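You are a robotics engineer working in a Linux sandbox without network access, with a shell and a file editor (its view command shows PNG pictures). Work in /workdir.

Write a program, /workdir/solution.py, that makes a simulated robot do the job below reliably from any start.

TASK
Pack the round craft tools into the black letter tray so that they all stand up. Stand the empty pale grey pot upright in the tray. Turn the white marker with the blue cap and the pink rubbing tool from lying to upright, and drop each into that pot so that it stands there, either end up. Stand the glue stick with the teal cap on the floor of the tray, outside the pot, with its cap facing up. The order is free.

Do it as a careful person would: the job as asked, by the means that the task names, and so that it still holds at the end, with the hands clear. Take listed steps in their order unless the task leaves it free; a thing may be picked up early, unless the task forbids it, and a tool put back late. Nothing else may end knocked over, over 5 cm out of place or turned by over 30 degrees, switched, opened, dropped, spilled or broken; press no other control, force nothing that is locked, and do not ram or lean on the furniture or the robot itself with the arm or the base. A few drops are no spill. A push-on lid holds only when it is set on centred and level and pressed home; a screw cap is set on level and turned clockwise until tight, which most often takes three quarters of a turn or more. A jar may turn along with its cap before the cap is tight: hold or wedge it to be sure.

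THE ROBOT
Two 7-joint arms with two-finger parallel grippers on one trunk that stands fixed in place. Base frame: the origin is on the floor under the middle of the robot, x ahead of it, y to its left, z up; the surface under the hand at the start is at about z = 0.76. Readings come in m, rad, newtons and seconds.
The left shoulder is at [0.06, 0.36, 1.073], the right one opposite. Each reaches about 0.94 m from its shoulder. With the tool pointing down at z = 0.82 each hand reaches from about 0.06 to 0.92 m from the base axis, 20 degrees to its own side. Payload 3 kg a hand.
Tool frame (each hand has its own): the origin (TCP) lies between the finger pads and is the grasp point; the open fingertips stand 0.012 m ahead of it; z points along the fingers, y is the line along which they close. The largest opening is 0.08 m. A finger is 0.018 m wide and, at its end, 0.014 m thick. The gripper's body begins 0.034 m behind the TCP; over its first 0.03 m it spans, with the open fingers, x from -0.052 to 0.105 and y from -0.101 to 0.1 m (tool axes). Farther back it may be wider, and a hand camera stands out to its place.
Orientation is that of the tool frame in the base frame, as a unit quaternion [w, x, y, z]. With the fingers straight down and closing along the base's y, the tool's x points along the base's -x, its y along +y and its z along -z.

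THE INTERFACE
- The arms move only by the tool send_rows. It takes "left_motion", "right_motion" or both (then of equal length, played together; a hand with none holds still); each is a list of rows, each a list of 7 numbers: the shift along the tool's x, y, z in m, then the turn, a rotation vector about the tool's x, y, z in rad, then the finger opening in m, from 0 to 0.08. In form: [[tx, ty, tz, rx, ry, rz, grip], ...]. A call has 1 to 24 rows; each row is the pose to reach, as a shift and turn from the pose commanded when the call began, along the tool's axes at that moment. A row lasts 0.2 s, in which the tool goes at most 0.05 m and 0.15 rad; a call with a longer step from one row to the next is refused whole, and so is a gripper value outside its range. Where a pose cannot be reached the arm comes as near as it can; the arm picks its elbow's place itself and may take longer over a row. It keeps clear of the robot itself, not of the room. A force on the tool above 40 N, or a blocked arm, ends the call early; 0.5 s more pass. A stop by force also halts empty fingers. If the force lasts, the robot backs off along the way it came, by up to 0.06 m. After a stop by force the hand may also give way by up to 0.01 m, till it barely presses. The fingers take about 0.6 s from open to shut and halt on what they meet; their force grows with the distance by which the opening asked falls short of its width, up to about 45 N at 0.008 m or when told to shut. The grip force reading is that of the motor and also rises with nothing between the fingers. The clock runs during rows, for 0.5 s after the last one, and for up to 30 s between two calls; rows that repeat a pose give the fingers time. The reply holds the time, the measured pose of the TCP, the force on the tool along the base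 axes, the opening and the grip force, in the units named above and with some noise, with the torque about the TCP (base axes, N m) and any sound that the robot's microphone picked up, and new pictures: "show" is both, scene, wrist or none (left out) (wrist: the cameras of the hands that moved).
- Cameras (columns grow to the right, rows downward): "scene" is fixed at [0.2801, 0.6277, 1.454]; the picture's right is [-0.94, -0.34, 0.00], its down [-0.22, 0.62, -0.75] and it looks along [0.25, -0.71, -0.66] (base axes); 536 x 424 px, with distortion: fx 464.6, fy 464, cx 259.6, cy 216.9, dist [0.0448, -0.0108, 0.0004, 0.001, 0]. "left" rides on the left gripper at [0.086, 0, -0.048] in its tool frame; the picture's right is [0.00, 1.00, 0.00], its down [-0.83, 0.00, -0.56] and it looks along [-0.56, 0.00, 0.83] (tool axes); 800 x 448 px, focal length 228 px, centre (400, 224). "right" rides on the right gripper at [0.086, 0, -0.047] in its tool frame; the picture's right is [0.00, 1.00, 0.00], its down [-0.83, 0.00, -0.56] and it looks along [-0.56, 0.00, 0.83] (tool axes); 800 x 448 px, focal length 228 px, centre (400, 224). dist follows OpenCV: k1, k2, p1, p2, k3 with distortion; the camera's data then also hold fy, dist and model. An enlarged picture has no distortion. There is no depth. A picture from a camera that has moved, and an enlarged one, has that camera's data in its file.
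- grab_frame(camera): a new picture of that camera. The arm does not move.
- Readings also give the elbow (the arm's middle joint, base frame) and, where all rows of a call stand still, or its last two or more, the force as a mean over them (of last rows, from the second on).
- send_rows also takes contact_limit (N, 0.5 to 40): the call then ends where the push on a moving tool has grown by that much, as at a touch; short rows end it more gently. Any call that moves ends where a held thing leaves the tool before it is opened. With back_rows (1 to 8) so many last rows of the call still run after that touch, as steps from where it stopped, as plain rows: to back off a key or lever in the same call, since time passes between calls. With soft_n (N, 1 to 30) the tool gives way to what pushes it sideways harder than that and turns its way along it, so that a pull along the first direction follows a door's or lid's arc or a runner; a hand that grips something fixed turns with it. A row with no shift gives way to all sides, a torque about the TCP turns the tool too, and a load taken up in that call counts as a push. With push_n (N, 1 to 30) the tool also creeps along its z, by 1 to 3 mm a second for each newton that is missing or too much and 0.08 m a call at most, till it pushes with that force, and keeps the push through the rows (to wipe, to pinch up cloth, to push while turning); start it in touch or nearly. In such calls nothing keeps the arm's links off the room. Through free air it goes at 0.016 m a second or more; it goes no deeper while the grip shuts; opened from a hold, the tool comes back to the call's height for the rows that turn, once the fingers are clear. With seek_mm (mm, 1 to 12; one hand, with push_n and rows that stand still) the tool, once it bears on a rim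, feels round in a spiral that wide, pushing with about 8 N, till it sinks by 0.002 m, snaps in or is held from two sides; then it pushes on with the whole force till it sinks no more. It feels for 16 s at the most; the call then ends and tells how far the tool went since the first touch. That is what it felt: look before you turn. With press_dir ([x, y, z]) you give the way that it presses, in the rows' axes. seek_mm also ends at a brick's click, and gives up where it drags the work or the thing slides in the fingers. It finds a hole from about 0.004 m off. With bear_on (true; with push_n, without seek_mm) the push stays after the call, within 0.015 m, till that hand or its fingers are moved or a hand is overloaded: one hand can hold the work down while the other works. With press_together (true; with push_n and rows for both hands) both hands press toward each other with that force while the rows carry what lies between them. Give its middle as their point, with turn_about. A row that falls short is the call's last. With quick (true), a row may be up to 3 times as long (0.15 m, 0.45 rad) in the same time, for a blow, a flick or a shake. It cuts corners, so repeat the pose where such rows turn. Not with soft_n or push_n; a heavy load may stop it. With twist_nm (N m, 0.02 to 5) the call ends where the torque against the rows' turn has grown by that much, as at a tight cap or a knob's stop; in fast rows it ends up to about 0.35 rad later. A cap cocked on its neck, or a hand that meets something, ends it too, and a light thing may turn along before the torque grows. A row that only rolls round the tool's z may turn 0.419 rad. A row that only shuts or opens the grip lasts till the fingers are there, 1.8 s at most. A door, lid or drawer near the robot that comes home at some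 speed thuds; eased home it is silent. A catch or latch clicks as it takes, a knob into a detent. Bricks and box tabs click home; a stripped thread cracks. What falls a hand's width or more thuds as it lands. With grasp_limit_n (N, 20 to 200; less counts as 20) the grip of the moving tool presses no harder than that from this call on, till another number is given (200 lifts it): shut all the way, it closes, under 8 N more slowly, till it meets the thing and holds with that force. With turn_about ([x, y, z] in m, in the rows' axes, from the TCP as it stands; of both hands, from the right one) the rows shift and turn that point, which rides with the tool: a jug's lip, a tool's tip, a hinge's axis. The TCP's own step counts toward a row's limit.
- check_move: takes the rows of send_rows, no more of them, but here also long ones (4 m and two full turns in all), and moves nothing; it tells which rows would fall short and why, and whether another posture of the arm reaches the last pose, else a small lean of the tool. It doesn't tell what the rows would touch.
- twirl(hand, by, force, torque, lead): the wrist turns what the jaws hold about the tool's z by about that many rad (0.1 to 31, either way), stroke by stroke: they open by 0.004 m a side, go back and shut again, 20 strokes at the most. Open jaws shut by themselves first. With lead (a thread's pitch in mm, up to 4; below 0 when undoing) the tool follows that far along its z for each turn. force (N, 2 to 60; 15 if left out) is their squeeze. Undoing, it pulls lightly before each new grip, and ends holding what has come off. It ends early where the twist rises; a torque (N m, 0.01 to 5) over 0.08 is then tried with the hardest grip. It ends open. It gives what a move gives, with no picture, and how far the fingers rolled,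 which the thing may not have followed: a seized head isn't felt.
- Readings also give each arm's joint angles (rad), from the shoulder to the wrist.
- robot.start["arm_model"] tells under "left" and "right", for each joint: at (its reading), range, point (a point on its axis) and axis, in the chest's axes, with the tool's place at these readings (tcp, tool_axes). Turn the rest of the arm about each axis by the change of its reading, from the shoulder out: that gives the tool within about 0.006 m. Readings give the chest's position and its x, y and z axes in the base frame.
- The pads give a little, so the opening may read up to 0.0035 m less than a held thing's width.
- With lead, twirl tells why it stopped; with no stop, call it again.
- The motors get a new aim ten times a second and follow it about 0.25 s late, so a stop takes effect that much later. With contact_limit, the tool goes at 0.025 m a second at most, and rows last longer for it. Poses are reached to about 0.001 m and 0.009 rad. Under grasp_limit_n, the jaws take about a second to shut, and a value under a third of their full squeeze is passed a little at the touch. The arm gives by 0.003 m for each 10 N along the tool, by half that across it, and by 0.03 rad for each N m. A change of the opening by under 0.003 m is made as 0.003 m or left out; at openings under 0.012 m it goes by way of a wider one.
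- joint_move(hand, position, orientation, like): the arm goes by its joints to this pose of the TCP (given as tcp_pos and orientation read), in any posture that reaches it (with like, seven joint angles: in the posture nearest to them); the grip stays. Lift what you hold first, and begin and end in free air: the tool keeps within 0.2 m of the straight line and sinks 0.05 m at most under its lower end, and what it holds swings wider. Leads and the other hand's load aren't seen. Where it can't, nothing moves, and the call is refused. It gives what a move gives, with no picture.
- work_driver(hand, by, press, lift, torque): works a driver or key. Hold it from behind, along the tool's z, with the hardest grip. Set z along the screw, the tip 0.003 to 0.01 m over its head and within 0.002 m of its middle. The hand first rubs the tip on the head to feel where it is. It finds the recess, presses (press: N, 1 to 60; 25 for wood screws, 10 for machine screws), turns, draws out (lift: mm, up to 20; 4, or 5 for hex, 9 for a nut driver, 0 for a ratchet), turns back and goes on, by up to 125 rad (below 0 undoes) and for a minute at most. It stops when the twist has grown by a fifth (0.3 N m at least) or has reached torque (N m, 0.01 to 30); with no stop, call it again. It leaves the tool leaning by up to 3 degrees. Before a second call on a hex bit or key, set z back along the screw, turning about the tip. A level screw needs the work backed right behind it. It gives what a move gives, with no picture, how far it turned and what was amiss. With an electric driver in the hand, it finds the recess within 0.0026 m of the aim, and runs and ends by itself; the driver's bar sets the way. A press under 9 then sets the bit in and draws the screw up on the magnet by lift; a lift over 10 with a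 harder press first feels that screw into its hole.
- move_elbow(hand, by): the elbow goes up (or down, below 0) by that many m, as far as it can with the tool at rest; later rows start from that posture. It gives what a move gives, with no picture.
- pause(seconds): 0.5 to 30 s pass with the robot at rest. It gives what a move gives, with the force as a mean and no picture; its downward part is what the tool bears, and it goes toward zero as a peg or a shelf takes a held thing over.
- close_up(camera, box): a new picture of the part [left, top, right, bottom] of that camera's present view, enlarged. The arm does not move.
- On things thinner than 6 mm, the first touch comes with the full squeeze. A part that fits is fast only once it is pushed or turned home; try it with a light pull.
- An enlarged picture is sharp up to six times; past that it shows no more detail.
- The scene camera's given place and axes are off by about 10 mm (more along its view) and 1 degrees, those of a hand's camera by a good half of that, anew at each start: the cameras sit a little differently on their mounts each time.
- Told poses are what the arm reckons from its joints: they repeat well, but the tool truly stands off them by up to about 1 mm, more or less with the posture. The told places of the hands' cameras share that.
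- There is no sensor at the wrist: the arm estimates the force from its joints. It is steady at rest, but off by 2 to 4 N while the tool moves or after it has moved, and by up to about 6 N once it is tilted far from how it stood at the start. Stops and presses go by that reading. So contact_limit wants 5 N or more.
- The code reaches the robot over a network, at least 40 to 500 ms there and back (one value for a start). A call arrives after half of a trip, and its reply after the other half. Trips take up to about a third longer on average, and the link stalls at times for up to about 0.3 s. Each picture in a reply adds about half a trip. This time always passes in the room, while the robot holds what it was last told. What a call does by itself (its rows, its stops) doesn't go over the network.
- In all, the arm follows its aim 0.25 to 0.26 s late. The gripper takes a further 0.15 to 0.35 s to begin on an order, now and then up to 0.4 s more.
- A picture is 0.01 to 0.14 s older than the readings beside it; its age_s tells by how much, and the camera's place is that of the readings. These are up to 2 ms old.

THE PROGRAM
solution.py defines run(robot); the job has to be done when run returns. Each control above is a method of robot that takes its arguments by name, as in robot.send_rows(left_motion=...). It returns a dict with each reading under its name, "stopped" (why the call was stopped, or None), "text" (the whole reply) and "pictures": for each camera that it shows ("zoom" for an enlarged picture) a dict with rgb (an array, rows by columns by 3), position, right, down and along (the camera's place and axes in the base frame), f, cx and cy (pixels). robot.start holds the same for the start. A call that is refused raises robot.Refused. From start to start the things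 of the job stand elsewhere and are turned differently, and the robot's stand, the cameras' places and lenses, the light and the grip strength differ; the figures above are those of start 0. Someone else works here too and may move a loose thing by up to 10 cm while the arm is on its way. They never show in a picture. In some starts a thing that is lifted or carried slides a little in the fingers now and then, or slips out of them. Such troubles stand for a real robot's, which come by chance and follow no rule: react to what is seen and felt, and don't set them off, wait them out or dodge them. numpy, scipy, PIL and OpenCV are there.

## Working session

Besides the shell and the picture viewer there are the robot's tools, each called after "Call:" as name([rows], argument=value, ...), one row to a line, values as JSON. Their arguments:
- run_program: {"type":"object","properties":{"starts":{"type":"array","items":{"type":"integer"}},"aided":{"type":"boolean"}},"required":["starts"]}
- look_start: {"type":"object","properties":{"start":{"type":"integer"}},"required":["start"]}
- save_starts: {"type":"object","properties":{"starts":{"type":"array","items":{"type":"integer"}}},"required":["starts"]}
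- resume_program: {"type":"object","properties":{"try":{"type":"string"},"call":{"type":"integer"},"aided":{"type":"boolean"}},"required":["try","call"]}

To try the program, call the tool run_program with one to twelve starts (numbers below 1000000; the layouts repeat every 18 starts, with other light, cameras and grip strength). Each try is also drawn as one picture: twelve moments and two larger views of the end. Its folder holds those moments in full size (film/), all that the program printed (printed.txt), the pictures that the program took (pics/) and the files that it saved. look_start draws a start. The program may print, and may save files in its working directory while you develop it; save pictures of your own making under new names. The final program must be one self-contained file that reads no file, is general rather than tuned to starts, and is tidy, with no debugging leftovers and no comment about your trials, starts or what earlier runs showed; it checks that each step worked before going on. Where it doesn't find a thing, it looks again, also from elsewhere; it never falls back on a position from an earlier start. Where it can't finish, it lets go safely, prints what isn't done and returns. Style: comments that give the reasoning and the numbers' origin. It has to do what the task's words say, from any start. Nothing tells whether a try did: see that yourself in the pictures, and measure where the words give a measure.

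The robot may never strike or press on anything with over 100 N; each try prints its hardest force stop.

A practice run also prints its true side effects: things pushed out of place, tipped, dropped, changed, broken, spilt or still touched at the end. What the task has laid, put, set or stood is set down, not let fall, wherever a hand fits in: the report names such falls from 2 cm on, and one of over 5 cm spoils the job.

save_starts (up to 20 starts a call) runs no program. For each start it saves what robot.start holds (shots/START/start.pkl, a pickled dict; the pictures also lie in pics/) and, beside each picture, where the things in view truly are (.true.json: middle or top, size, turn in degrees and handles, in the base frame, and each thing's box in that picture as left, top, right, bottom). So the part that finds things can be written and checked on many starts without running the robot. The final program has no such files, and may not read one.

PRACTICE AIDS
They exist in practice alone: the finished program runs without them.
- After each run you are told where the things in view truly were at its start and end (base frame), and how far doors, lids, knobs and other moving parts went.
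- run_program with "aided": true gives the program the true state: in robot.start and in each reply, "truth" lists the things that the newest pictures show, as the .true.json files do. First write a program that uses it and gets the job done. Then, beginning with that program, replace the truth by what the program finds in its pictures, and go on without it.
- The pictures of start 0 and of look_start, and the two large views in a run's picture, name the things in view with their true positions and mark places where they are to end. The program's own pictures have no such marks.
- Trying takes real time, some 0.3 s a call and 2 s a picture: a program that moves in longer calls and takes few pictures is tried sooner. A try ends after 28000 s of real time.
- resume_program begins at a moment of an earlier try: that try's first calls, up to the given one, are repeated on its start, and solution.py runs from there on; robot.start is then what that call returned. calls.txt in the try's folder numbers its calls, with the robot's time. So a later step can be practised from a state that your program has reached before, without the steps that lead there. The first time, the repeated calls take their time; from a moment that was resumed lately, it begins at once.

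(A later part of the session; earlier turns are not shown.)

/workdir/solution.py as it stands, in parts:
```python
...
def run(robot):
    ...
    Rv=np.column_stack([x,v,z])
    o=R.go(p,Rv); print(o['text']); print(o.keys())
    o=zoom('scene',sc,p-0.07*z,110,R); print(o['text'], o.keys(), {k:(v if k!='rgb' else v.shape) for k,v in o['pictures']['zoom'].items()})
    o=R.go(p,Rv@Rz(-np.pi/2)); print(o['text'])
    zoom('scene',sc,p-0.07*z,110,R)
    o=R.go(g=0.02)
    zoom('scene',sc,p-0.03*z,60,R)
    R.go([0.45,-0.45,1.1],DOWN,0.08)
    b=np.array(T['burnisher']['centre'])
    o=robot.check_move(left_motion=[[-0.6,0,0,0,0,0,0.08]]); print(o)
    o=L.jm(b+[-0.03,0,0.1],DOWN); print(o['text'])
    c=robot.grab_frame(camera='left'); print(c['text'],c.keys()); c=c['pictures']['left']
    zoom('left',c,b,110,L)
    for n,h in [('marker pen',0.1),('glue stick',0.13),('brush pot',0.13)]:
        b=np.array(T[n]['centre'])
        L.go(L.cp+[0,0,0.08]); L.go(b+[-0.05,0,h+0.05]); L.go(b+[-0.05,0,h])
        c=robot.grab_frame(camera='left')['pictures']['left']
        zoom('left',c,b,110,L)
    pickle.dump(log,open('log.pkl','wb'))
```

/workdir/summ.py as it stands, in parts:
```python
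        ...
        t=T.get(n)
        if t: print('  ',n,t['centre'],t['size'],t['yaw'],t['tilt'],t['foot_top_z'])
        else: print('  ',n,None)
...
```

View /tmp/a.png

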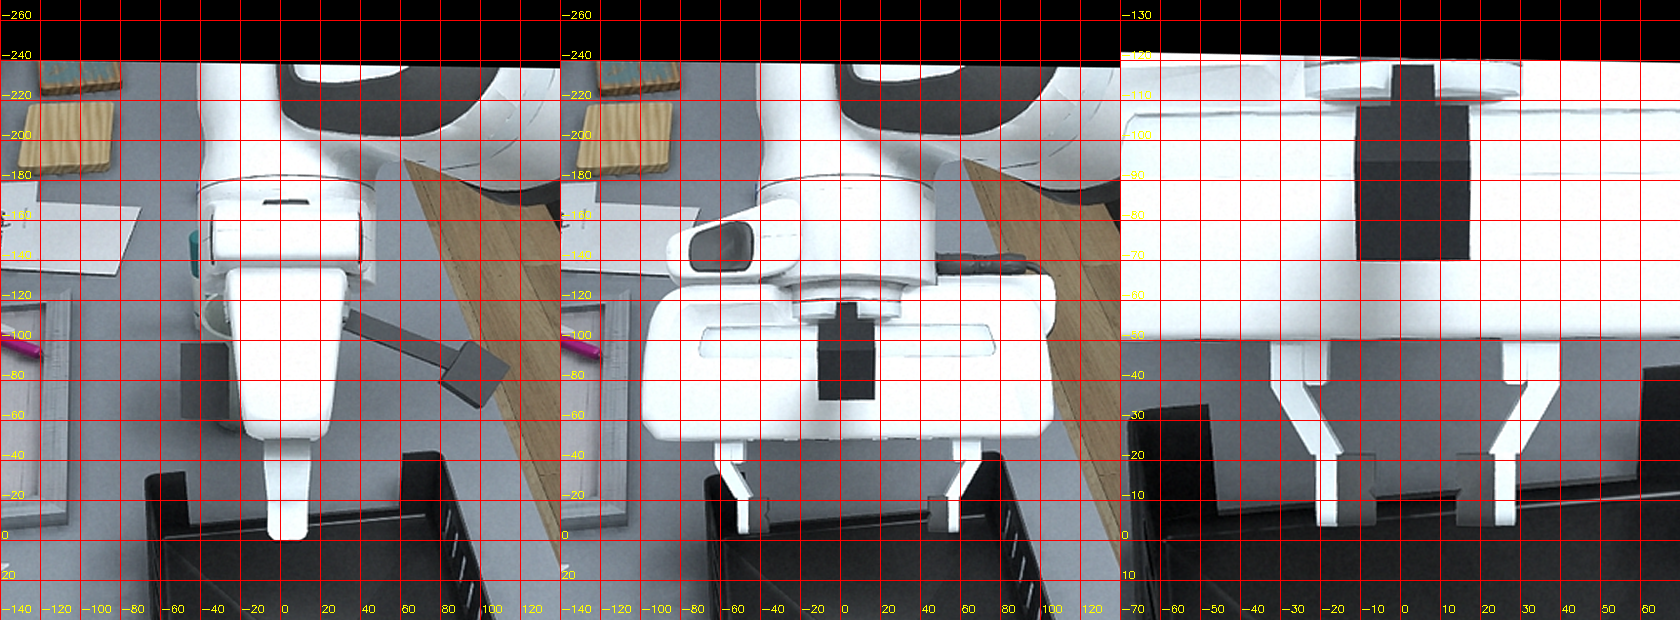

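View /tmp/b.png

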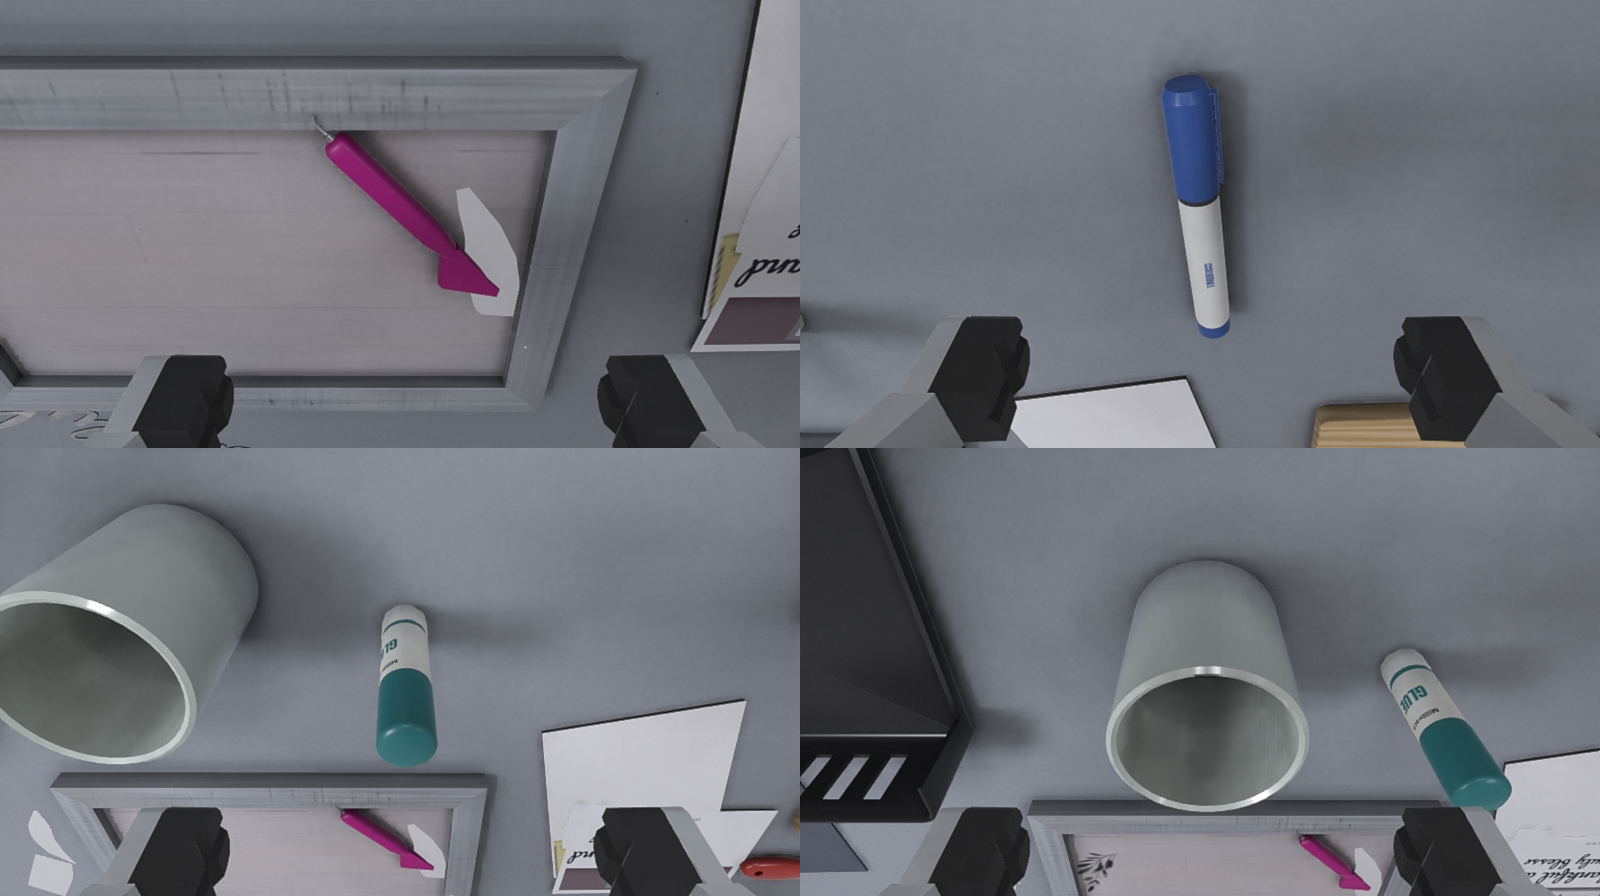

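```bash
cd /workdir && cat > dev/motion0.py <<'E'
import numpy as np, cv2, pickle, time
from scipy.spatial.transform import Rotation

TABLE = 0.76
DOWN = np.diag([-1.0, 1.0, -1.0])
UP = np.array([0.0, 0.0, 1.0])

def unit(v): return v / np.linalg.norm(v, axis=-1, keepdims=True)
def heading(a): return np.array([np.cos(a), np.sin(a), 0.0])
def bearing(v): return np.arctan2(v[..., 1], v[..., 0])
def wrap(a): return (a + np.pi) % (2 * np.pi) - np.pi
def pose(p, yaw, pitch=0.0, roll=0.0): return np.array([*p, yaw, pitch, roll], float)
def axes(P): return Rotation.from_euler('ZYX', np.asarray(P)[..., 3:]).as_matrix() @ DOWN
def raised(P, dz): return P + [0, 0, dz, 0, 0, 0]
def pose_with(local, world, yaw, pitch=0.0, roll=0.0):
    P = pose(world, yaw, pitch, roll); P[:3] -= axes(P) @ local; return P

def box(xs, ys, zs, step=0.012):
    g = [np.linspace(a, b, int(np.ceil(abs(b - a) / step)) + 1) for a, b in (xs, ys, zs)]
    return np.stack(np.meshgrid(*g), -1).reshape(-1, 3)
BODY = np.vstack([box((-.021, .021), (-.102, .102), (-.034, -.034)), box((-.025, .025), (-.104, .104), (-.06, -.06)),
                  box((-.031, .031), (-.104, .104), (-.1, -.1)),
                  box((-.052, -.022), (-.022, .022), (-.044, -.085)), box((.075, .112), (-.014, .014), (-.047, -.085))])
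def hand_points(w):
    h = w / 2
    f = np.vstack([box((-.009, .009), (h, h + .014), (-.008, .011), .007), box((-.0105, .0105), (h + .012, h + .027), (-.034, -.024), .008)])
    return np.vstack([BODY, f, f * [1, -1, 1]])

def clearance(pts, radii, obstacles):
    best = np.full(pts.shape[:-2], 1.0)
    for a, b, r, top in obstacles:
        a, b = np.asarray(a)[:2], np.asarray(b)[:2]
        d = pts[..., :2] - a; e = b - a
        t = np.clip(d @ e / max(e @ e, 1e-9), 0, 1)
        side = np.linalg.norm(d - t[..., None] * e, axis=-1) - r
        over = pts[..., 2] - top
        dist = np.hypot(np.maximum(side, 0), np.maximum(over, 0)) + np.minimum(np.maximum(side, over), 0)
        best = np.minimum(best, (dist - radii).min(-1))
    return best

LOG = []
class Arm:
    def __init__(self, robot, name):
        self.robot, self.name = robot, name
        m = robot.start['arm_model'][name]
        c, A = np.array(robot.start['chest position']), np.array(robot.start['chest axes'])
        self.q0, self.limits = np.array(m['at']), np.array(m['range']).T
        self.points, self.spindles = c + np.array(m['point']) @ A, unit(np.array(m['axis']) @ A)
        self.tcp0, self.axes0 = c + np.array(m['tcp']) @ A, (np.array(m['tool_axes']) @ A).T
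        self.side = np.sign(self.points[0, 1])
        self.pose = np.zeros(6); self.opening = 0.08
        self.read(robot.start)
    def read(self, o):
        w, x, y, z = o[self.name + '_orientation']
        e = Rotation.from_matrix(Rotation.from_quat([x, y, z, w]).as_matrix() @ DOWN).as_euler('ZYX')
        e[0] = self.pose[3] + wrap(e[0] - self.pose[3])
        self.pose = np.r_[o[self.name + '_tcp_pos'], e]
        self.width = o[self.name + '_width']; self.force = np.array(o[self.name + '_wrist_force'])
        self.q = np.array(o[self.name + '_joint angles']); self.o = o
    def forward(self, q):
        R = np.tile(np.eye(3), (len(q), 1, 1)); t = np.zeros((len(q), 3)); pts, ax = [], []
        for j in range(7):
            pts.append(R @ self.points[j] + t); ax.append(R @ self.spindles[j])
            R = R @ Rotation.from_rotvec(np.outer(q[:, j] - self.q0[j], self.spindles[j])).as_matrix()
            t = pts[-1] - R @ self.points[j]
        return R @ self.tcp0 + t, R @ self.axes0, np.stack(pts, 1), np.stack(ax, 1)
    def solve(self, P):
        P = np.atleast_2d(P); goal = axes(P)
        swing = bearing(P[:, :3] - self.points[0]) - bearing(self.tcp0 - self.points[0])
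        q = np.tile(self.q0, (len(P), 1))
        q[:, 0] += swing * self.spindles[0, 2]
        q[:, 6] += (P[:, 3] - bearing(-self.axes0[:, 0]) - swing) * self.spindles[6, 2]
        lo, hi = self.limits[0] + 0.05, self.limits[1] - 0.05
        lo[3] = 0.5
        for _ in range(40):
            q = np.clip(q, lo, hi)
            p, R, pts, ax = self.forward(q)
            err = np.c_[P[:, :3] - p, 0.3 * Rotation.from_matrix(goal @ R.transpose(0, 2, 1)).as_rotvec()]
            Jt = np.concatenate([np.cross(ax, p[:, None] - pts), 0.3 * ax], 2)
            dq = (Jt @ np.linalg.solve(Jt.transpose(0, 2, 1) @ Jt + 1e-3 * np.eye(6), err[..., None]))[..., 0]
            q = q + dq / np.maximum(1, np.abs(dq).max(1, keepdims=True) / 0.2)
        margin = np.minimum(q - lo, hi - q).min(1)
        miss = np.linalg.norm(err, axis=1)
        strain = np.where(miss < 0.002, np.maximum(0, 1 - margin / 0.5) ** 2, np.inf)
        w = pts[:, 5]; e = unit(pts[:, 3] - w); z = R[:, :, 2]
        balls = np.stack([w, w + .07 * ax[:, 5], w - .07 * ax[:, 5], p - .15 * z, p - .22 * z, w + .1 * e, w + .2 * e], 1)
        self.lastq = q
        return strain, balls
    def room(self, P, obstacles, opening, load=np.zeros((0, 3))):
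        P = np.atleast_2d(P)
        strain, balls = self.solve(P)
        local = np.vstack([hand_points(opening), load])
        pts = P[:, None, :3] + local @ axes(P).transpose(0, 2, 1)
        floor = [((0, 0), (0, 0), 9, TABLE)]
        return strain, np.minimum(clearance(pts, 0, obstacles), clearance(balls, np.array([.06, .055, .055, .05, .05, .08, .08]), obstacles + floor))
    def send(self, rows, **kw):
        o = self.robot.send_rows(**{self.name + '_motion': rows}, **kw); self.read(o)
        LOG.append(('move', self.name, {k: v for k, v in o.items() if k != 'pictures'}))
        if o['stopped']: print('  stopped:', o['stopped'], self.pose.round(4), self.force)
        return o['stopped']
    def move(self, *way, step=0.045, turn=0.14, **kw):
        path, a = [], self.pose
        for b in way:
            n = int(np.ceil(max(np.linalg.norm((b - a)[:3]) / step, (np.hypot(*(b - a)[3:5]) + abs((b - a)[5])) / turn, 1e-6)))
            path += list(np.linspace(a, b, n + 1)[1:]); a = b
        for part in np.array_split(np.array(path), int(np.ceil(len(path) / 24))):
            R = axes(self.pose)
            rows = np.c_[(part[:, :3] - self.pose[:3]) @ R, Rotation.from_matrix(R.T @ axes(part)).as_rotvec(), np.full(len(part), self.opening)]
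            s = self.send(rows.tolist(), **kw)
            if s: return s
        d = self.pose - way[-1]
        if np.linalg.norm(d[:3]) > 0.004 or np.abs(d[3:]).max() > 0.02: print('  SHORT', d.round(3), self.o['text'][-300:])
    def grip(self, w, **kw):
        self.opening = w
        return self.send([[0, 0, 0, 0, 0, 0, w]], **kw)
    def travel(self, goal, obstacles, load=np.zeros((0, 3)), **kw):
        a, b = self.pose.copy(), goal.copy()
        floor = [((0, 0), (0, 0), 9, TABLE + 0.015)]
        for z in np.arange(min(a[2], b[2]), TABLE + 0.4, 0.015):
            a[2], b[2] = max(a[2], z), max(b[2], z)
            if self.room(np.linspace(a, b, 25), obstacles + floor, self.opening, load)[1].min() > 0.02: break
        return self.move(a, b, goal, **kw)
    def look(self, tag=''):
        o = self.robot.grab_frame(camera=self.name)
        pic = dict(o['pictures'][self.name]); pic['rgb'] = cv2.imencode('.png', pic['rgb'])[1]
        LOG.append(('pic', self.name, tag, pic, o.get('truth'), self.pose.copy(), self.width))
        return o
E
cat dev/motion0.py > solution.py; cat > dev/aided0.py <<'E'
CAM = np.array([0.086, 0, -0.048])
def run(robot):
    try: work(robot)
    finally: pickle.dump(LOG, open('log.pkl', 'wb'))
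def work(robot):
    np.set_printoptions(suppress=True, linewidth=200)
    L, R = Arm(robot, 'left'), Arm(robot, 'right')
    T = {t['name']: t for t in robot.start['truth']}
    def look(a, tag, n=None):
        o = a.look(tag)
        for t in o['truth']:
            k = t['name']
            if k in T and 'centre' in t and k != n and np.linalg.norm(np.subtract(t['centre'], T[k]['centre'])) > 0.004: print('  MOVED', k, T[k]['centre'], t['centre'])
            T[k] = t
        if n:
            t = T[n]; print(tag, a.o['clock'], n, t['centre'], t['yaw'], t['tilt'], t['foot_top_z'], 'local', ((t['centre'] - a.pose[:3]) @ axes(a.pose)).round(4), 'w', a.width, 'F', a.force, any(x['name'] == n for x in o['truth']))
    C = lambda n: np.array(T[n]['centre'])
    def tray():
        t = T['tray']; y = np.radians(t['yaw']); return np.array(t['top']), heading(y), heading(y + np.pi / 2)
    def obst(*skip):
        c, u, v = tray(); k = [c + .108 * a * u + .148 * b * v for a, b in [(1, 1), (1, -1), (-1, -1), (-1, 1)]]
        out = [(k[i], k[i - 1], .003, TABLE + .065) for i in range(4)]
        for n, r in [('brush pot', .04), ('glue stick', .0125)]:
            if n not in skip: out.append((C(n), C(n), r, T[n]['foot_top_z'][1]))
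        return out
    def park(a): a.travel(pose([0.3, a.side * 0.65, 1.1], 0, 0.3), obst())
    for a, views in [(R, [((0.5, -0.3, 1.16), 0, .6), ((0.6, -0.4, 1.1), 1.0, 0.0), ((0.55, -0.12, 1.1), -0.6, 0.25)]),
                     (L, [((0.5, 0.2, 1.16), 0, .6), ((0.62, 0.35, 1.1), -1.0, 0.0), ((0.6, 0.0, 1.1), 0.6, 0.25)])]:
        for c, y, p in views:
            a.move(pose_with(CAM, c, y, p)); look(a, 'survey')
        park(a)
    def choose(grasps, places, og, op, w, bias=0):
        best = (np.inf,)
        for a in (R, L):
            def cost(P, o):
                s, c = a.room(P, o, w); return s + np.where(c > 0.003, np.maximum(0, 1 - c / 0.03) ** 2, np.inf)
            cg, cp = cost(grasps, og), cost(places, op) + bias
            tot = cg[:, None] + cp[None] + 0.05 * np.abs(grasps[:, None, 3] - places[None, :, 3]) + 0.03 * np.abs(grasps[:, None, 3]) + 0.3 * np.linalg.norm(places[:, :2] - a.points[0, :2], axis=1)[None]
            i, j = np.unravel_index(tot.argmin(), tot.shape)
            print('  plan', a.name, tot[i, j].round(2), cg[i].round(2), cp[j].round(2), grasps[i].round(2), places[j].round(2))
            if tot[i, j] < best[0]: best = (tot[i, j], a, grasps[i], places[j])
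        o = L if best[1] is R else R
        if abs(o.pose[1]) < 0.6: park(o)
        return best[1:]
    yaws = np.radians(np.arange(-240, 241, 15))
    def approach(n, make, w):
        while True:
            c0 = C(n)
            a, g, p = choose(*make()[:2], obst(n), obst(n, 'brush pot' if n != 'glue stick' else ''), w, make()[2])
            a.opening = w
            a.travel(raised(g, 0.11), obst()); look(a, 'hover', n)
            if np.linalg.norm(C(n) - c0) > 0.003: print('  SHIFTED 1'); continue
            a.move(raised(g, 0.04)); look(a, 'near', n)
            if np.linalg.norm(C(n) - c0) > 0.003: print('  SHIFTED 2'); continue
            a.move(raised(g, 0.008), contact_limit=8)
            if a.move(g, step=0.002, contact_limit=6): a.move(raised(a.pose, 0.002))
            a.solve(g); print('  q', a.q, a.lastq[0].round(2))
            a.grip(0); look(a, 'gripped', n)
            return a, g, p
    c, u, v = tray()
    spots = [c + s * 0.05 * v for s in (1, -1)]
    k = int(np.argmax([s[1] + s[0] for s in spots])); sg = (1, -1)[k]
    def mk_pot():
        c, u, v = tray(); spot = c + sg * 0.05 * v; top = C('brush pot') * [1, 1, 0] + UP * (TABLE + .095)
        loc = np.array([0, 0.038, -0.014])
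        return np.array([pose_with(loc, top, y) for y in yaws]), np.array([pose_with(loc, spot + UP * .095, y) for y in yaws]), 0
    def mk_glue():
        c, u, v = tray(); spot = c - sg * 0.075 * v; top = C('glue stick') * [1, 1, 0] + UP * (TABLE + .097)
        loc = np.array([0, 0, -0.018])
        return np.array([pose_with(loc, top, y) for y in yaws]), np.array([pose_with(loc, spot + UP * .097, y) for y in yaws]), 0
    for n, mk, w in [('brush pot', mk_pot, 0.03), ('glue stick', mk_glue, 0.055)]:
      for attempt in range(3):
        if T[n]['tilt'] > 10: break
        a, g, p = approach(n, mk, w)
        ang = np.linspace(0, 6.28, 16)
        load = np.c_[np.cos(ang), np.sin(ang), 0 * ang] * (0.04 if n == 'brush pot' else 0.012) + [0, 0.038 * (n == 'brush pot'), 0.08]
        s = a.move(raised(g, 0.03), step=0.015); look(a, 'lifted', n)
        if not s: s = a.travel(raised(p, 0.085), obst(n), load, step=0.03, turn=0.1); look(a, 'over', n)
        if not s: s = a.move(raised(p, 0.012), step=0.02); look(a, 'low', n)
        if s:
            a.opening = w; a.move(raised(a.pose, 0.1)); look(a, 'lost', n); continue
        a.move(raised(p, -0.003), step=0.0015, contact_limit=5); look(a, 'down', n)
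        a.grip(w); a.move(raised(a.pose, 0.04), raised(a.pose, 0.13), step=0.02); look(a, 'left', n)
        break
    alpha, lean = np.radians(37), np.radians(10)
    first = None
    for n, length, hold, r, w in [('burnisher', .12, .08, .005, .024), ('marker pen', .135, .113, .009, .04)]:
      for attempt in range(3):
        dirl = np.array([np.cos(alpha), 0, np.sin(alpha)]); dn = np.array([-np.sin(alpha), 0, np.cos(alpha)])
        off = 0.008 if n == 'burnisher' else 0.0065
        foot = hold * dirl + off * dn
        def mk():
            y0 = np.radians(T[n]['yaw']); G = []
            for k in range(-3, 4):
                if n == 'burnisher' and k % 2: continue
                y = y0 + k * np.pi
                if abs(y) < 5: G.append(pose(C(n) + heading(y) * (hold - length / 2) + UP * (off + 0.001 * (n == 'burnisher')) - (n == 'burnisher') * 0.003 * heading(y + np.pi / 2), y, alpha))
            base = C('brush pot') * [1, 1, 0] + UP * (TABLE + .004 + (0.014 if n == 'burnisher' else 0.008))
            P = np.array([pose_with(foot, base + heading(y) * (0.002 if n == 'burnisher' else 0.008), y, alpha + lean - np.pi / 2) for y in yaws])
            return np.array(G), P, 0 if first is None else 0.4 * (1 + np.cos(yaws - first))
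        a, g, p = approach(n, mk, w)
        load = np.linspace(0, 1, 8)[:, None] * foot
        s = a.move(raised(g, 0.04), step=0.015); look(a, 'lifted', n)
        if not s: s = a.travel(raised(p, 0.115), obst(n), load, step=0.03, turn=0.12); look(a, 'over', n)
        if not s: s = a.move(raised(p, 0.03), step=0.02); look(a, 'low', n)
        if s:
            a.opening = w; a.move(raised(a.pose, 0.1)); look(a, 'lost', n); continue
        a.move(p, step=0.003, contact_limit=5); look(a, 'down', n)
        a.solve(p); print('  q', a.q, a.lastq[0].round(2))
        a.grip(2 * r + 0.012); a.move(raised(a.pose, 0.05), raised(a.pose, 0.1), step=0.015); look(a, 'left', n)
        first = p[3]
        a.opening = 0.08
        a.move(pose_with(CAM, C('brush pot') + UP * 0.27, a.pose[3], 0.3)); look(a, 'check', n)
        break
E
cat dev/aided0.py >> solution.py
```

```text
(no output)
```

Call:
run_program(starts=[0], aided=true)

```text
start 0: the program ran to its end; ended at 166 s after 117 calls; force stops 0; side effects: none; picture: runs/003_start0/film.png
truly, at the start (base frame, m): brush pot middle [0.557, -0.006, 0.807], turned -121.0 degrees; tray top [0.511, -0.319, 0.764], turned 173.0 degrees; marker pen middle [0.583, 0.277, 0.769], turned -29.0 degrees; burnisher middle [0.819, 0.078, 0.772], turned -140.0 degrees; glue stick middle [0.454, 0.145, 0.808], turned -3.0 degrees; letter tray middle [0.511, -0.319, 0.792], turned 173.0 degrees; glue gun switch middle [0.735, -0.44, 0.792], slid to 0.0 (shut 0.0, open 0.008); glue gun trigger middle [0.77, -0.408, 0.775], slid to -0.0 (shut 0.0, open 0.012); small leaf transfer middle [0.832, -0.194, 0.76], its own corners [[0.796, -0.188, 0.76], [0.819, -0.205, 0.76], [0.846, -0.204, 0.76], [0.868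, -0.186, 0.76]], 100% lying open; hot glue gun middle [0.77, -0.405, 0.775], turned -90.0 degrees; silicone glue mat middle [0.775, -0.42, 0.761], turned -88.0 degrees; loaded glue stick middle [0.735, -0.473, 0.776], slid to 0.0 (shut 0.0, open 0.05); large leaf transfer middle [0.886, -0.215, 0.76], its own corners [[0.869, -0.19, 0.76], [0.854, -0.215, 0.76], [0.901, -0.242, 0.76], [0.921, -0.216, 0.76]], 100% lying open
truly, at the end (base frame, m): brush pot middle [0.515, -0.271, 0.811], turned -121.0 degrees; marker pen middle [0.534, -0.259, 0.835], turned -146.0 degrees; burnisher middle [0.498, -0.255, 0.827], turned 130.0 degrees; glue stick middle [0.502, -0.394, 0.812], turned -4.0 degrees; letter tray middle [0.511, -0.319, 0.792], turned 173.0 degrees; glue gun switch middle [0.735, -0.44, 0.792], slid to 0.0 (shut 0.0, open 0.008); glue gun trigger middle [0.77, -0.408, 0.775], slid to -0.0 (shut 0.0, open 0.012); hot glue gun middle [0.77, -0.405, 0.775], turned -90.0 degrees; small leaf transfer middle [0.832, -0.194, 0.76], its own corners [[0.796, -0.188, 0.76], [0.819, -0.205, 0.76], [0.846, -0.204, 0.76], [0.868, -0.186, 0.76]], 100% lying open; silicone glue mat middle [0.775, -0.42, 0.761], turned -88.0 degrees; loaded glue stick middle [0.735, -0.473, 0.776], slid to 0.0 (shut 0.0, open 0.05); large leaf transfer middle [0.886, -0.215, 0.76], its own corners [[0.869, -0.19, 0.76], [0.854, -0.215, 0.76], [0.901, -0.242, 0.76], [0.921, -0.216, 0.76]], 100% lying open; wooden heart middle [0.922, -0.301, 0.762], turned -70.0 degrees; framed sign middle [0.85, 0.0, 0.767], turned -90.0 degrees
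truly, parts that move: glue gun switch slides from 0 (shut) to 8 (open) mm: 0 at the start, 0 to 0 on the way, 0 at the end; glue gun trigger slides from 0 (shut) to 12 (open) mm: -0 at the start, -0 to -0 on the way, -0 at the end; loaded glue stick slides from 0 (shut) to 50 (open) mm: 0 at the start, 0 to 0 on the way, 0 at the end
.0644] w 0.04 F [-0.3  0.1 -2.3] True
  q [ 0.314  0.745 -0.105  1.756 -0.11   1.271 -0.222] [ 0.13  0.74  0.1   1.76 -0.24  1.28 -0.14]
gripped 122.8 marker pen [0.536, 0.299, 0.769] -28.0 0 [0.76, 0.778] local [ 0.0332 -0.0004  0.033 ] w 0.0192 F [ 0.2  3.  -4.5] True
lifted 124.3 marker pen [0.534, 0.299, 0.809] -28.0 0 [0.8, 0.818] local [ 0.0337 -0.0002  0.0334] w 0.0192 F [-0.9 -0.4 -3. ] True
  stopped: stopped in row 15 (left hand): the held thing left the tool; the commanded pose is now the measured one [ 0.5481 -0.0769  0.9436 -0.6735 -0.2315  0.0003] [ 1.4 -0.2  1. ]
over 128.0 marker pen [0.551, -0.046, 0.768] -46.0 36 [0.755, 0.782] local [0.0568 0.0259 0.167 ] w 0.0 F [ 1.4 -0.2  1. ] True
lost 129.4 marker pen [0.551, -0.046, 0.768] -46.0 36 [0.755, 0.782] local [0.0792 0.0257 0.2638] w 0.04 F [ 1.1 -0.7 -0.4] True
  plan right 0.73 0.0 0.43 [ 0.52 -0.01  0.77  2.34  0.65  0.  ] [ 0.53 -0.26  0.88  0.52 -0.75  0.  ]
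  plan left 1.48 0.95 0.02 [ 0.52 -0.01  0.77 -3.94  0.65  0.  ] [ 0.53 -0.29  0.88 -0.79 -0.75  0.  ]
hover 139.8 marker pen [0.551, -0.046, 0.768] -46.0 36 [0.755, 0.782] local [-0.0327 -0.0003  0.1209] w 0.04 F [-0.2 -1.9 -0.9] True
near 141.0 marker pen [0.551, -0.046, 0.768] -46.0 36 [0.755, 0.782] local [ 0.0074 -0.0004  0.065 ] w 0.04 F [ 0.1 -0.5  1.2] True
  q [-1.538 -0.904  2.323  2.07  -0.044  0.508 -1.328] [ 0.85  0.64 -0.08  2.   -0.95  0.76 -0.76]
gripped 146.5 marker pen [0.551, -0.046, 0.768] -46.0 35 [0.755, 0.782] local [0.0323 0.0002 0.0331] w 0.0159 F [ 0.5 -1.5  0.7] True
lifted 147.9 marker pen [0.551, -0.047, 0.808] -45.0 35 [0.794, 0.821] local [0.0331 0.0005 0.0329] w 0.0159 F [ 0.9 -0.6 -2.4] True
  MOVED burnisher [0.503, -0.252, 0.828] [0.498, -0.255, 0.827]
over 154.9 marker pen [0.533, -0.261, 0.953] -148.0 82 [0.884, 1.022] local [ 0.032  -0.0001  0.0333] w 0.0159 F [ 0.9  0.6 -1. ] True
low 156.9 marker pen [0.533, -0.26, 0.867] -146.0 83 [0.798, 0.936] local [0.0328 0.0011 0.0333] w 0.0158 F [0.6 0.6 0.8] True
down 159.7 marker pen [0.532, -0.26, 0.838] -147.0 82 [0.769, 0.907] local [0.0321 0.0014 0.034 ] w 0.0158 F [0.6 0.5 0.7] True
  q [-0.967  0.524  1.079  2.777  0.084 -0.552 -0.714] [ 0.26  0.13 -0.01  2.48  2.38  0.27 -2.6 ]
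left 163.1 marker pen [0.534, -0.259, 0.835] -146.0 81 [0.766, 0.904] local [0.0996 0.0003 0.1115] w 0.0298 F [ 1.2  0.4 -2.1] True
check 165.4 marker pen [0.534, -0.259, 0.835] -146.0 81 [0.766, 0.904] local [-0.0068  0.001   0.1812] w 0.0798 F [-0.3 -1.6 -0.5] True
```

```bash
cd /workdir; d=$(ls -d runs/* | tail -1); cut -c1-220 $d/printed.txt; du -sh $d; df -h . | tail -1
```

```text
  plan right 0.15 0.0 0.01 [ 0.56 -0.04  0.84  0.    0.    0.  ] [ 0.52 -0.31  0.84  0.    0.    0.  ]
  plan left 0.26 0.0 0.0 [ 0.53 -0.03  0.84 -0.79  0.    0.  ] [ 0.49 -0.3   0.84 -0.79  0.    0.  ]
hover 28.6 brush pot [0.557, -0.006, 0.807] -121.0 0 [0.76, 0.855] local [0.0008 0.0371 0.1444] w 0.0298 F [ 0.  -1.2 -0.7] True
near 29.8 brush pot [0.557, -0.006, 0.807] -121.0 0 [0.76, 0.855] local [0.0009 0.0384 0.0742] w 0.0298 F [-0.6  0.4 -0.3] True
  q [ 0.363  0.475  0.202  2.073 -0.154  0.607  0.667] [ 0.49  0.47  0.07  2.07 -0.06  0.6   0.61]
gripped 34.4 brush pot [0.556, -0.007, 0.807] -120.0 0 [0.76, 0.855] local [0.0003 0.0367 0.0345] w 0.0056 F [ 0.7 -0.9  1. ] True
lifted 35.6 brush pot [0.557, -0.008, 0.837] -120.0 0 [0.789, 0.884] local [0.0001 0.0367 0.0336] w 0.0056 F [ 0.   0.7 -4.1] True
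over 39.1 brush pot [0.518, -0.271, 0.895] -120.0 0 [0.847, 0.943] local [0.0002 0.0366 0.0342] w 0.0056 F [ 0.2  1.4 -2.1] True
low 40.7 brush pot [0.517, -0.271, 0.823] -120.0 0 [0.775, 0.871] local [0.0007 0.0363 0.0342] w 0.0056 F [ 0.4 -0.6 -1.9] True
  stopped: stopped in row 10 (right hand): the force on the tool changed by as much as was asked; the commanded pose now lies on the row's line, as far along as the tool got [ 0.5169 -0.307   0.847   0.002  -0.002  -0.  
down 43.5 brush pot [0.516, -0.27, 0.813] -121.0 2 [0.763, 0.862] local [0.0009 0.037  0.034 ] w 0.0055 F [ 0.7 -0.3 -2.5] True
left 47.3 brush pot [0.515, -0.271, 0.811] -121.0 0 [0.764, 0.859] local [0.0029 0.0363 0.1657] w 0.0305 F [ 0.3 -0.4 -1.4] True
  plan right 0.2 0.0 0.04 [0.45 0.14 0.84 0.79 0.   0.  ] [ 0.5  -0.39  0.84  0.79  0.    0.  ]
  plan left inf inf inf [ 0.45  0.14  0.84 -4.19  0.    0.  ] [ 0.5  -0.39  0.84 -4.19  0.    0.  ]
hover 51.3 glue stick [0.454, 0.145, 0.808] -3.0 0 [0.76, 0.857] local [-0.0008 -0.0007  0.142 ] w 0.0555 F [-0.7 -0.6 -1.1] True
near 52.6 glue stick [0.454, 0.145, 0.808] -3.0 0 [0.76, 0.857] local [ 0.0004 -0.0007  0.071 ] w 0.0555 F [ 0.1 -1.6 -0.2] True
  q [ 0.593  0.623  0.337  1.855 -0.311  0.712  0.321] [ 0.84  0.59  0.07  1.86 -0.06  0.69  0.16]
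gripped 57.7 glue stick [0.454, 0.145, 0.809] -3.0 0 [0.76, 0.857] local [ 0.     -0.      0.0295] w 0.0238 F [ 1.  -1.2  0.1] True
lifted 59.1 glue stick [0.454, 0.146, 0.839] -3.0 1 [0.791, 0.888] local [-0.0006  0.0002  0.0303] w 0.0238 F [-0.3 -0.7 -2.3] True
over 65.7 glue stick [0.501, -0.393, 0.9] -4.0 0 [0.851, 0.948] local [-0.0001  0.0006  0.0292] w 0.0238 F [ 0.4 -0.5  0. ] True
low 67.3 glue stick [0.502, -0.393, 0.825] -4.0 0 [0.776, 0.873] local [-0.0002 -0.0006  0.0299] w 0.0238 F [ 0.9 -0.6  0. ] True
  stopped: stopped in row 10 (right hand): the force on the tool changed by as much as was asked; the commanded pose now lies on the row's line, as far along as the tool got [ 0.5024 -0.394   0.8422  0.7859 -0.0018 -0.00
down 70.1 glue stick [0.502, -0.394, 0.813] -4.0 0 [0.764, 0.861] local [0.0003 0.0003 0.0292] w 0.0238 F [-0.7 -0.1  0.8] True
left 73.7 glue stick [0.502, -0.394, 0.812] -4.0 0 [0.764, 0.861] local [ 0.0005 -0.0002  0.1597] w 0.0548 F [ 0.8 -0.7 -1.5] True
  plan right 0.9 0.51 0.05 [0.8  0.07 0.78 3.84 0.65 0.  ] [ 0.51 -0.26  0.86  2.09 -0.75  0.  ]
  plan left 1.11 0.0 0.72 [ 0.8   0.07  0.78 -2.44  0.65  0.  ] [ 0.52 -0.28  0.86 -0.79 -0.75  0.  ]
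hover 80.5 burnisher [0.819, 0.078, 0.772] -140.0 3 [0.764, 0.78] local [-0.0561  0.0014  0.1066] w 0.0238 F [-0.1  0.  -0.4] True
near 81.8 burnisher [0.819, 0.078, 0.772] -140.0 3 [0.764, 0.78] local [-0.0145  0.0033  0.0516] w 0.0238 F [ 0.7  0.7 -0.5] True
  q [ 0.159  1.351  0.552  1.026 -0.798  0.283 -2.993] [ 0.42  1.25  0.17  1.08  0.04  0.19 -3.46]
gripped 86.5 burnisher [0.82, 0.076, 0.772] -140.0 3 [0.764, 0.78] local [0.0088 0.0051 0.0206] w 0.0098 F [0.3 1.6 3.3] True
lifted 87.9 burnisher [0.82, 0.076, 0.808] -140.0 4 [0.799, 0.817] local [0.0095 0.005  0.0203] w 0.0098 F [ 1.3  1.5 -2.5] True
over 92.9 burnisher [0.502, -0.259, 0.949] 123.0 86 [0.889, 1.01] local [0.0097 0.0051 0.0228] w 0.0097 F [ 1.4  0.4 -1.7] True
low 94.7 burnisher [0.502, -0.26, 0.865] 116.0 86 [0.805, 0.926] local [0.0103 0.0054 0.0227] w 0.0097 F [ 0.5  0.  -0.1] True
down 97.6 burnisher [0.503, -0.26, 0.834] 121.0 86 [0.774, 0.895] local [0.0099 0.0053 0.0224] w 0.0097 F [-0.7 -1.3 -0.1] True
  q [-0.574  0.398  0.578  2.271  0.513  1.002 -2.466] [-0.04  0.34  0.04  2.25  0.71  1.11 -2.6 ]
left 101.3 burnisher [0.503, -0.252, 0.828] 100.0 82 [0.767, 0.889] local [0.0783 0.0008 0.1041] w 0.0217 F [ 0.4  0.3 -2.2] True
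check 103.6 burnisher [0.503, -0.252, 0.828] 100.0 82 [0.767, 0.889] local [-0.012   0.0011  0.186 ] w 0.08 F [ 1.5 -2.6 -2.5] True
  plan right inf inf inf [ 0.54  0.3   0.78 -3.65  0.65  0.  ] [ 0.5  -0.25  0.88 -4.19 -0.75  0.  ]
  plan left 0.29 0.0 0.02 [ 0.62  0.25  0.78 -0.51  0.65  0.  ] [ 0.53 -0.29  0.88 -0.79 -0.75  0.  ]
hover 112.8 marker pen [0.583, 0.277, 0.769] -29.0 0 [0.76, 0.778] local [-0.0345 -0.0009  0.1187] w 0.04 F [ 0.2  3.1 -1.2] True
near 114.2 marker pen [0.536, 0.299, 0.769] -29.0 0 [0.76, 0.778] local [ 0.0499 -0.0025  0.0959] w 0.04 F [ 0.9  3.2 -2.4] True
  SHIFTED 2
  plan right inf inf inf [ 0.5   0.32  0.78 -3.65  0.65  0.  ] [ 0.5  -0.25  0.88 -4.19 -0.75  0.  ]
  plan left 0.29 0.0 0.02 [ 0.58  0.28  0.78 -0.51  0.65  0.  ] [ 0.53 -0.29  0.88 -0.79 -0.75  0.  ]
hover 116.6 marker pen [0.536, 0.299, 0.769] -29.0 0 [0.76, 0.778] local [-0.033  -0.0002  0.1201] w 0.04 F [ 0.8  1.8 -1.6] True
near 117.9 marker pen [0.536, 0.299, 0.769] -29.0 0 [0.76, 0.778] local [ 0.0087 -0.      0.0644] w 0.04 F [-0.3  0.1 -2.3] True
  q [ 0.314  0.745 -0.105  1.756 -0.11   1.271 -0.222] [ 0.13  0.74  0.1   1.76 -0.24  1.28 -0.14]
gripped 122.8 marker pen [0.536, 0.299, 0.769] -28.0 0 [0.76, 0.778] local [ 0.0332 -0.0004  0.033 ] w 0.0192 F [ 0.2  3.  -4.5] True
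lifted 124.3 marker pen [0.534, 0.299, 0.809] -28.0 0 [0.8, 0.818] local [ 0.0337 -0.0002  0.0334] w 0.0192 F [-0.9 -0.4 -3. ] True
  stopped: stopped in row 15 (left hand): the held thing left the tool; the commanded pose is now the measured one [ 0.5481 -0.0769  0.9436 -0.6735 -0.2315  0.0003] [ 1.4 -0.2  1. ]
over 128.0 marker pen [0.551, -0.046, 0.768] -46.0 36 [0.755, 0.782] local [0.0568 0.0259 0.167 ] w 0.0 F [ 1.4 -0.2  1. ] True
lost 129.4 marker pen [0.551, -0.046, 0.768] -46.0 36 [0.755, 0.782] local [0.0792 0.0257 0.2638] w 0.04 F [ 1.1 -0.7 -0.4] True
  plan right 0.73 0.0 0.43 [ 0.52 -0.01  0.77  2.34  0.65  0.  ] [ 0.53 -0.26  0.88  0.52 -0.75  0.  ]
  plan left 1.48 0.95 0.02 [ 0.52 -0.01  0.77 -3.94  0.65  0.  ] [ 0.53 -0.29  0.88 -0.79 -0.75  0.  ]
hover 139.8 marker pen [0.551, -0.046, 0.768] -46.0 36 [0.755, 0.782] local [-0.0327 -0.0003  0.1209] w 0.04 F [-0.2 -1.9 -0.9] True
near 141.0 marker pen [0.551, -0.046, 0.768] -46.0 36 [0.755, 0.782] local [ 0.0074 -0.0004  0.065 ] w 0.04 F [ 0.1 -0.5  1.2] True
  q [-1.538 -0.904  2.323  2.07  -0.044  0.508 -1.328] [ 0.85  0.64 -0.08  2.   -0.95  0.76 -0.76]
gripped 146.5 marker pen [0.551, -0.046, 0.768] -46.0 35 [0.755, 0.782] local [0.0323 0.0002 0.0331] w 0.0159 F [ 0.5 -1.5  0.7] True
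lifted 147.9 marker pen [0.551, -0.047, 0.808] -45.0 35 [0.794, 0.821] local [0.0331 0.0005 0.0329] w 0.0159 F [ 0.9 -0.6 -2.4] True
  MOVED burnisher [0.503, -0.252, 0.828] [0.498, -0.255, 0.827]
over 154.9 marker pen [0.533, -0.261, 0.953] -148.0 82 [0.884, 1.022] local [ 0.032  -0.0001  0.0333] w 0.0159 F [ 0.9  0.6 -1. ] True
low 156.9 marker pen [0.533, -0.26, 0.867] -146.0 83 [0.798, 0.936] local [0.0328 0.0011 0.0333] w 0.0158 F [0.6 0.6 0.8] True
down 159.7 marker pen [0.532, -0.26, 0.838] -147.0 82 [0.769, 0.907] local [0.0321 0.0014 0.034 ] w 0.0158 F [0.6 0.5 0.7] True
  q [-0.967  0.524  1.079  2.777  0.084 -0.552 -0.714] [ 0.26  0.13 -0.01  2.48  2.38  0.27 -2.6 ]
left 163.1 marker pen [0.534, -0.259, 0.835] -146.0 81 [0.766, 0.904] local [0.0996 0.0003 0.1115] w 0.0298 F [ 1.2  0.4 -2.1] True
check 165.4 marker pen [0.534, -0.259, 0.835] -146.0 81 [0.766, 0.904] local [-0.0068  0.001   0.1812] w 0.0798 F [-0.3 -1.6 -0.5] True
50M	runs/003_start0
/dev/vda        252G  1.5G   80G   2% /
```

View /workdir/runs/003_start0/film.png

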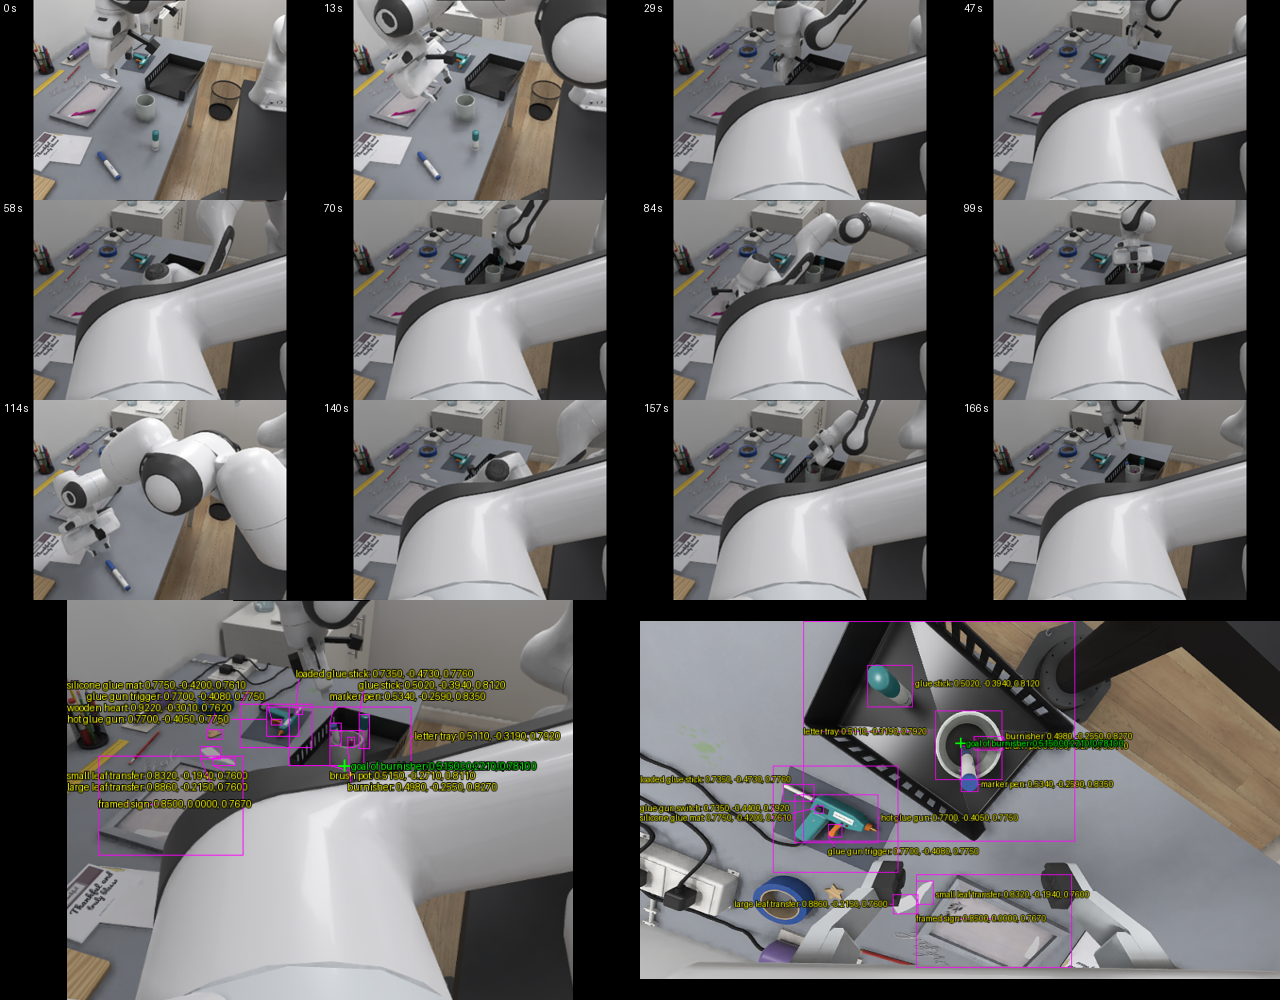

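```bash
cd /workdir && cat > dev/sheet.py <<'E'
import sys,pickle,cv2,numpy as np
log=pickle.load(open(sys.argv[1]+'/log.pkl','rb'))
pics=[e for e in log if e[0]=='pic']
sel=eval(sys.argv[2]) if len(sys.argv)>2 else range(len(pics))
cols=int(sys.argv[3]) if len(sys.argv)>3 else 5
w=1600//cols; h=w*448//800
ims=[]
for i in sel:
    e=pics[i]; im=cv2.resize(cv2.imdecode(e[3]['rgb'],1)[:,:,::-1],(w,h),interpolation=cv2.INTER_AREA)
    cv2.putText(im,f'{i} {e[1][0]} {e[2]}',(3,14),0,0.5,(0,0,255),1); ims.append(im)
while len(ims)%cols: ims.append(ims[0]*0)
cv2.imwrite('/tmp/a.png',np.vstack([np.hstack(ims[i:i+cols]) for i in range(0,len(ims),cols)]))
E
python3 dev/sheet.py runs/003_start0 "range(48)" 6
```

```text
(no output)
```

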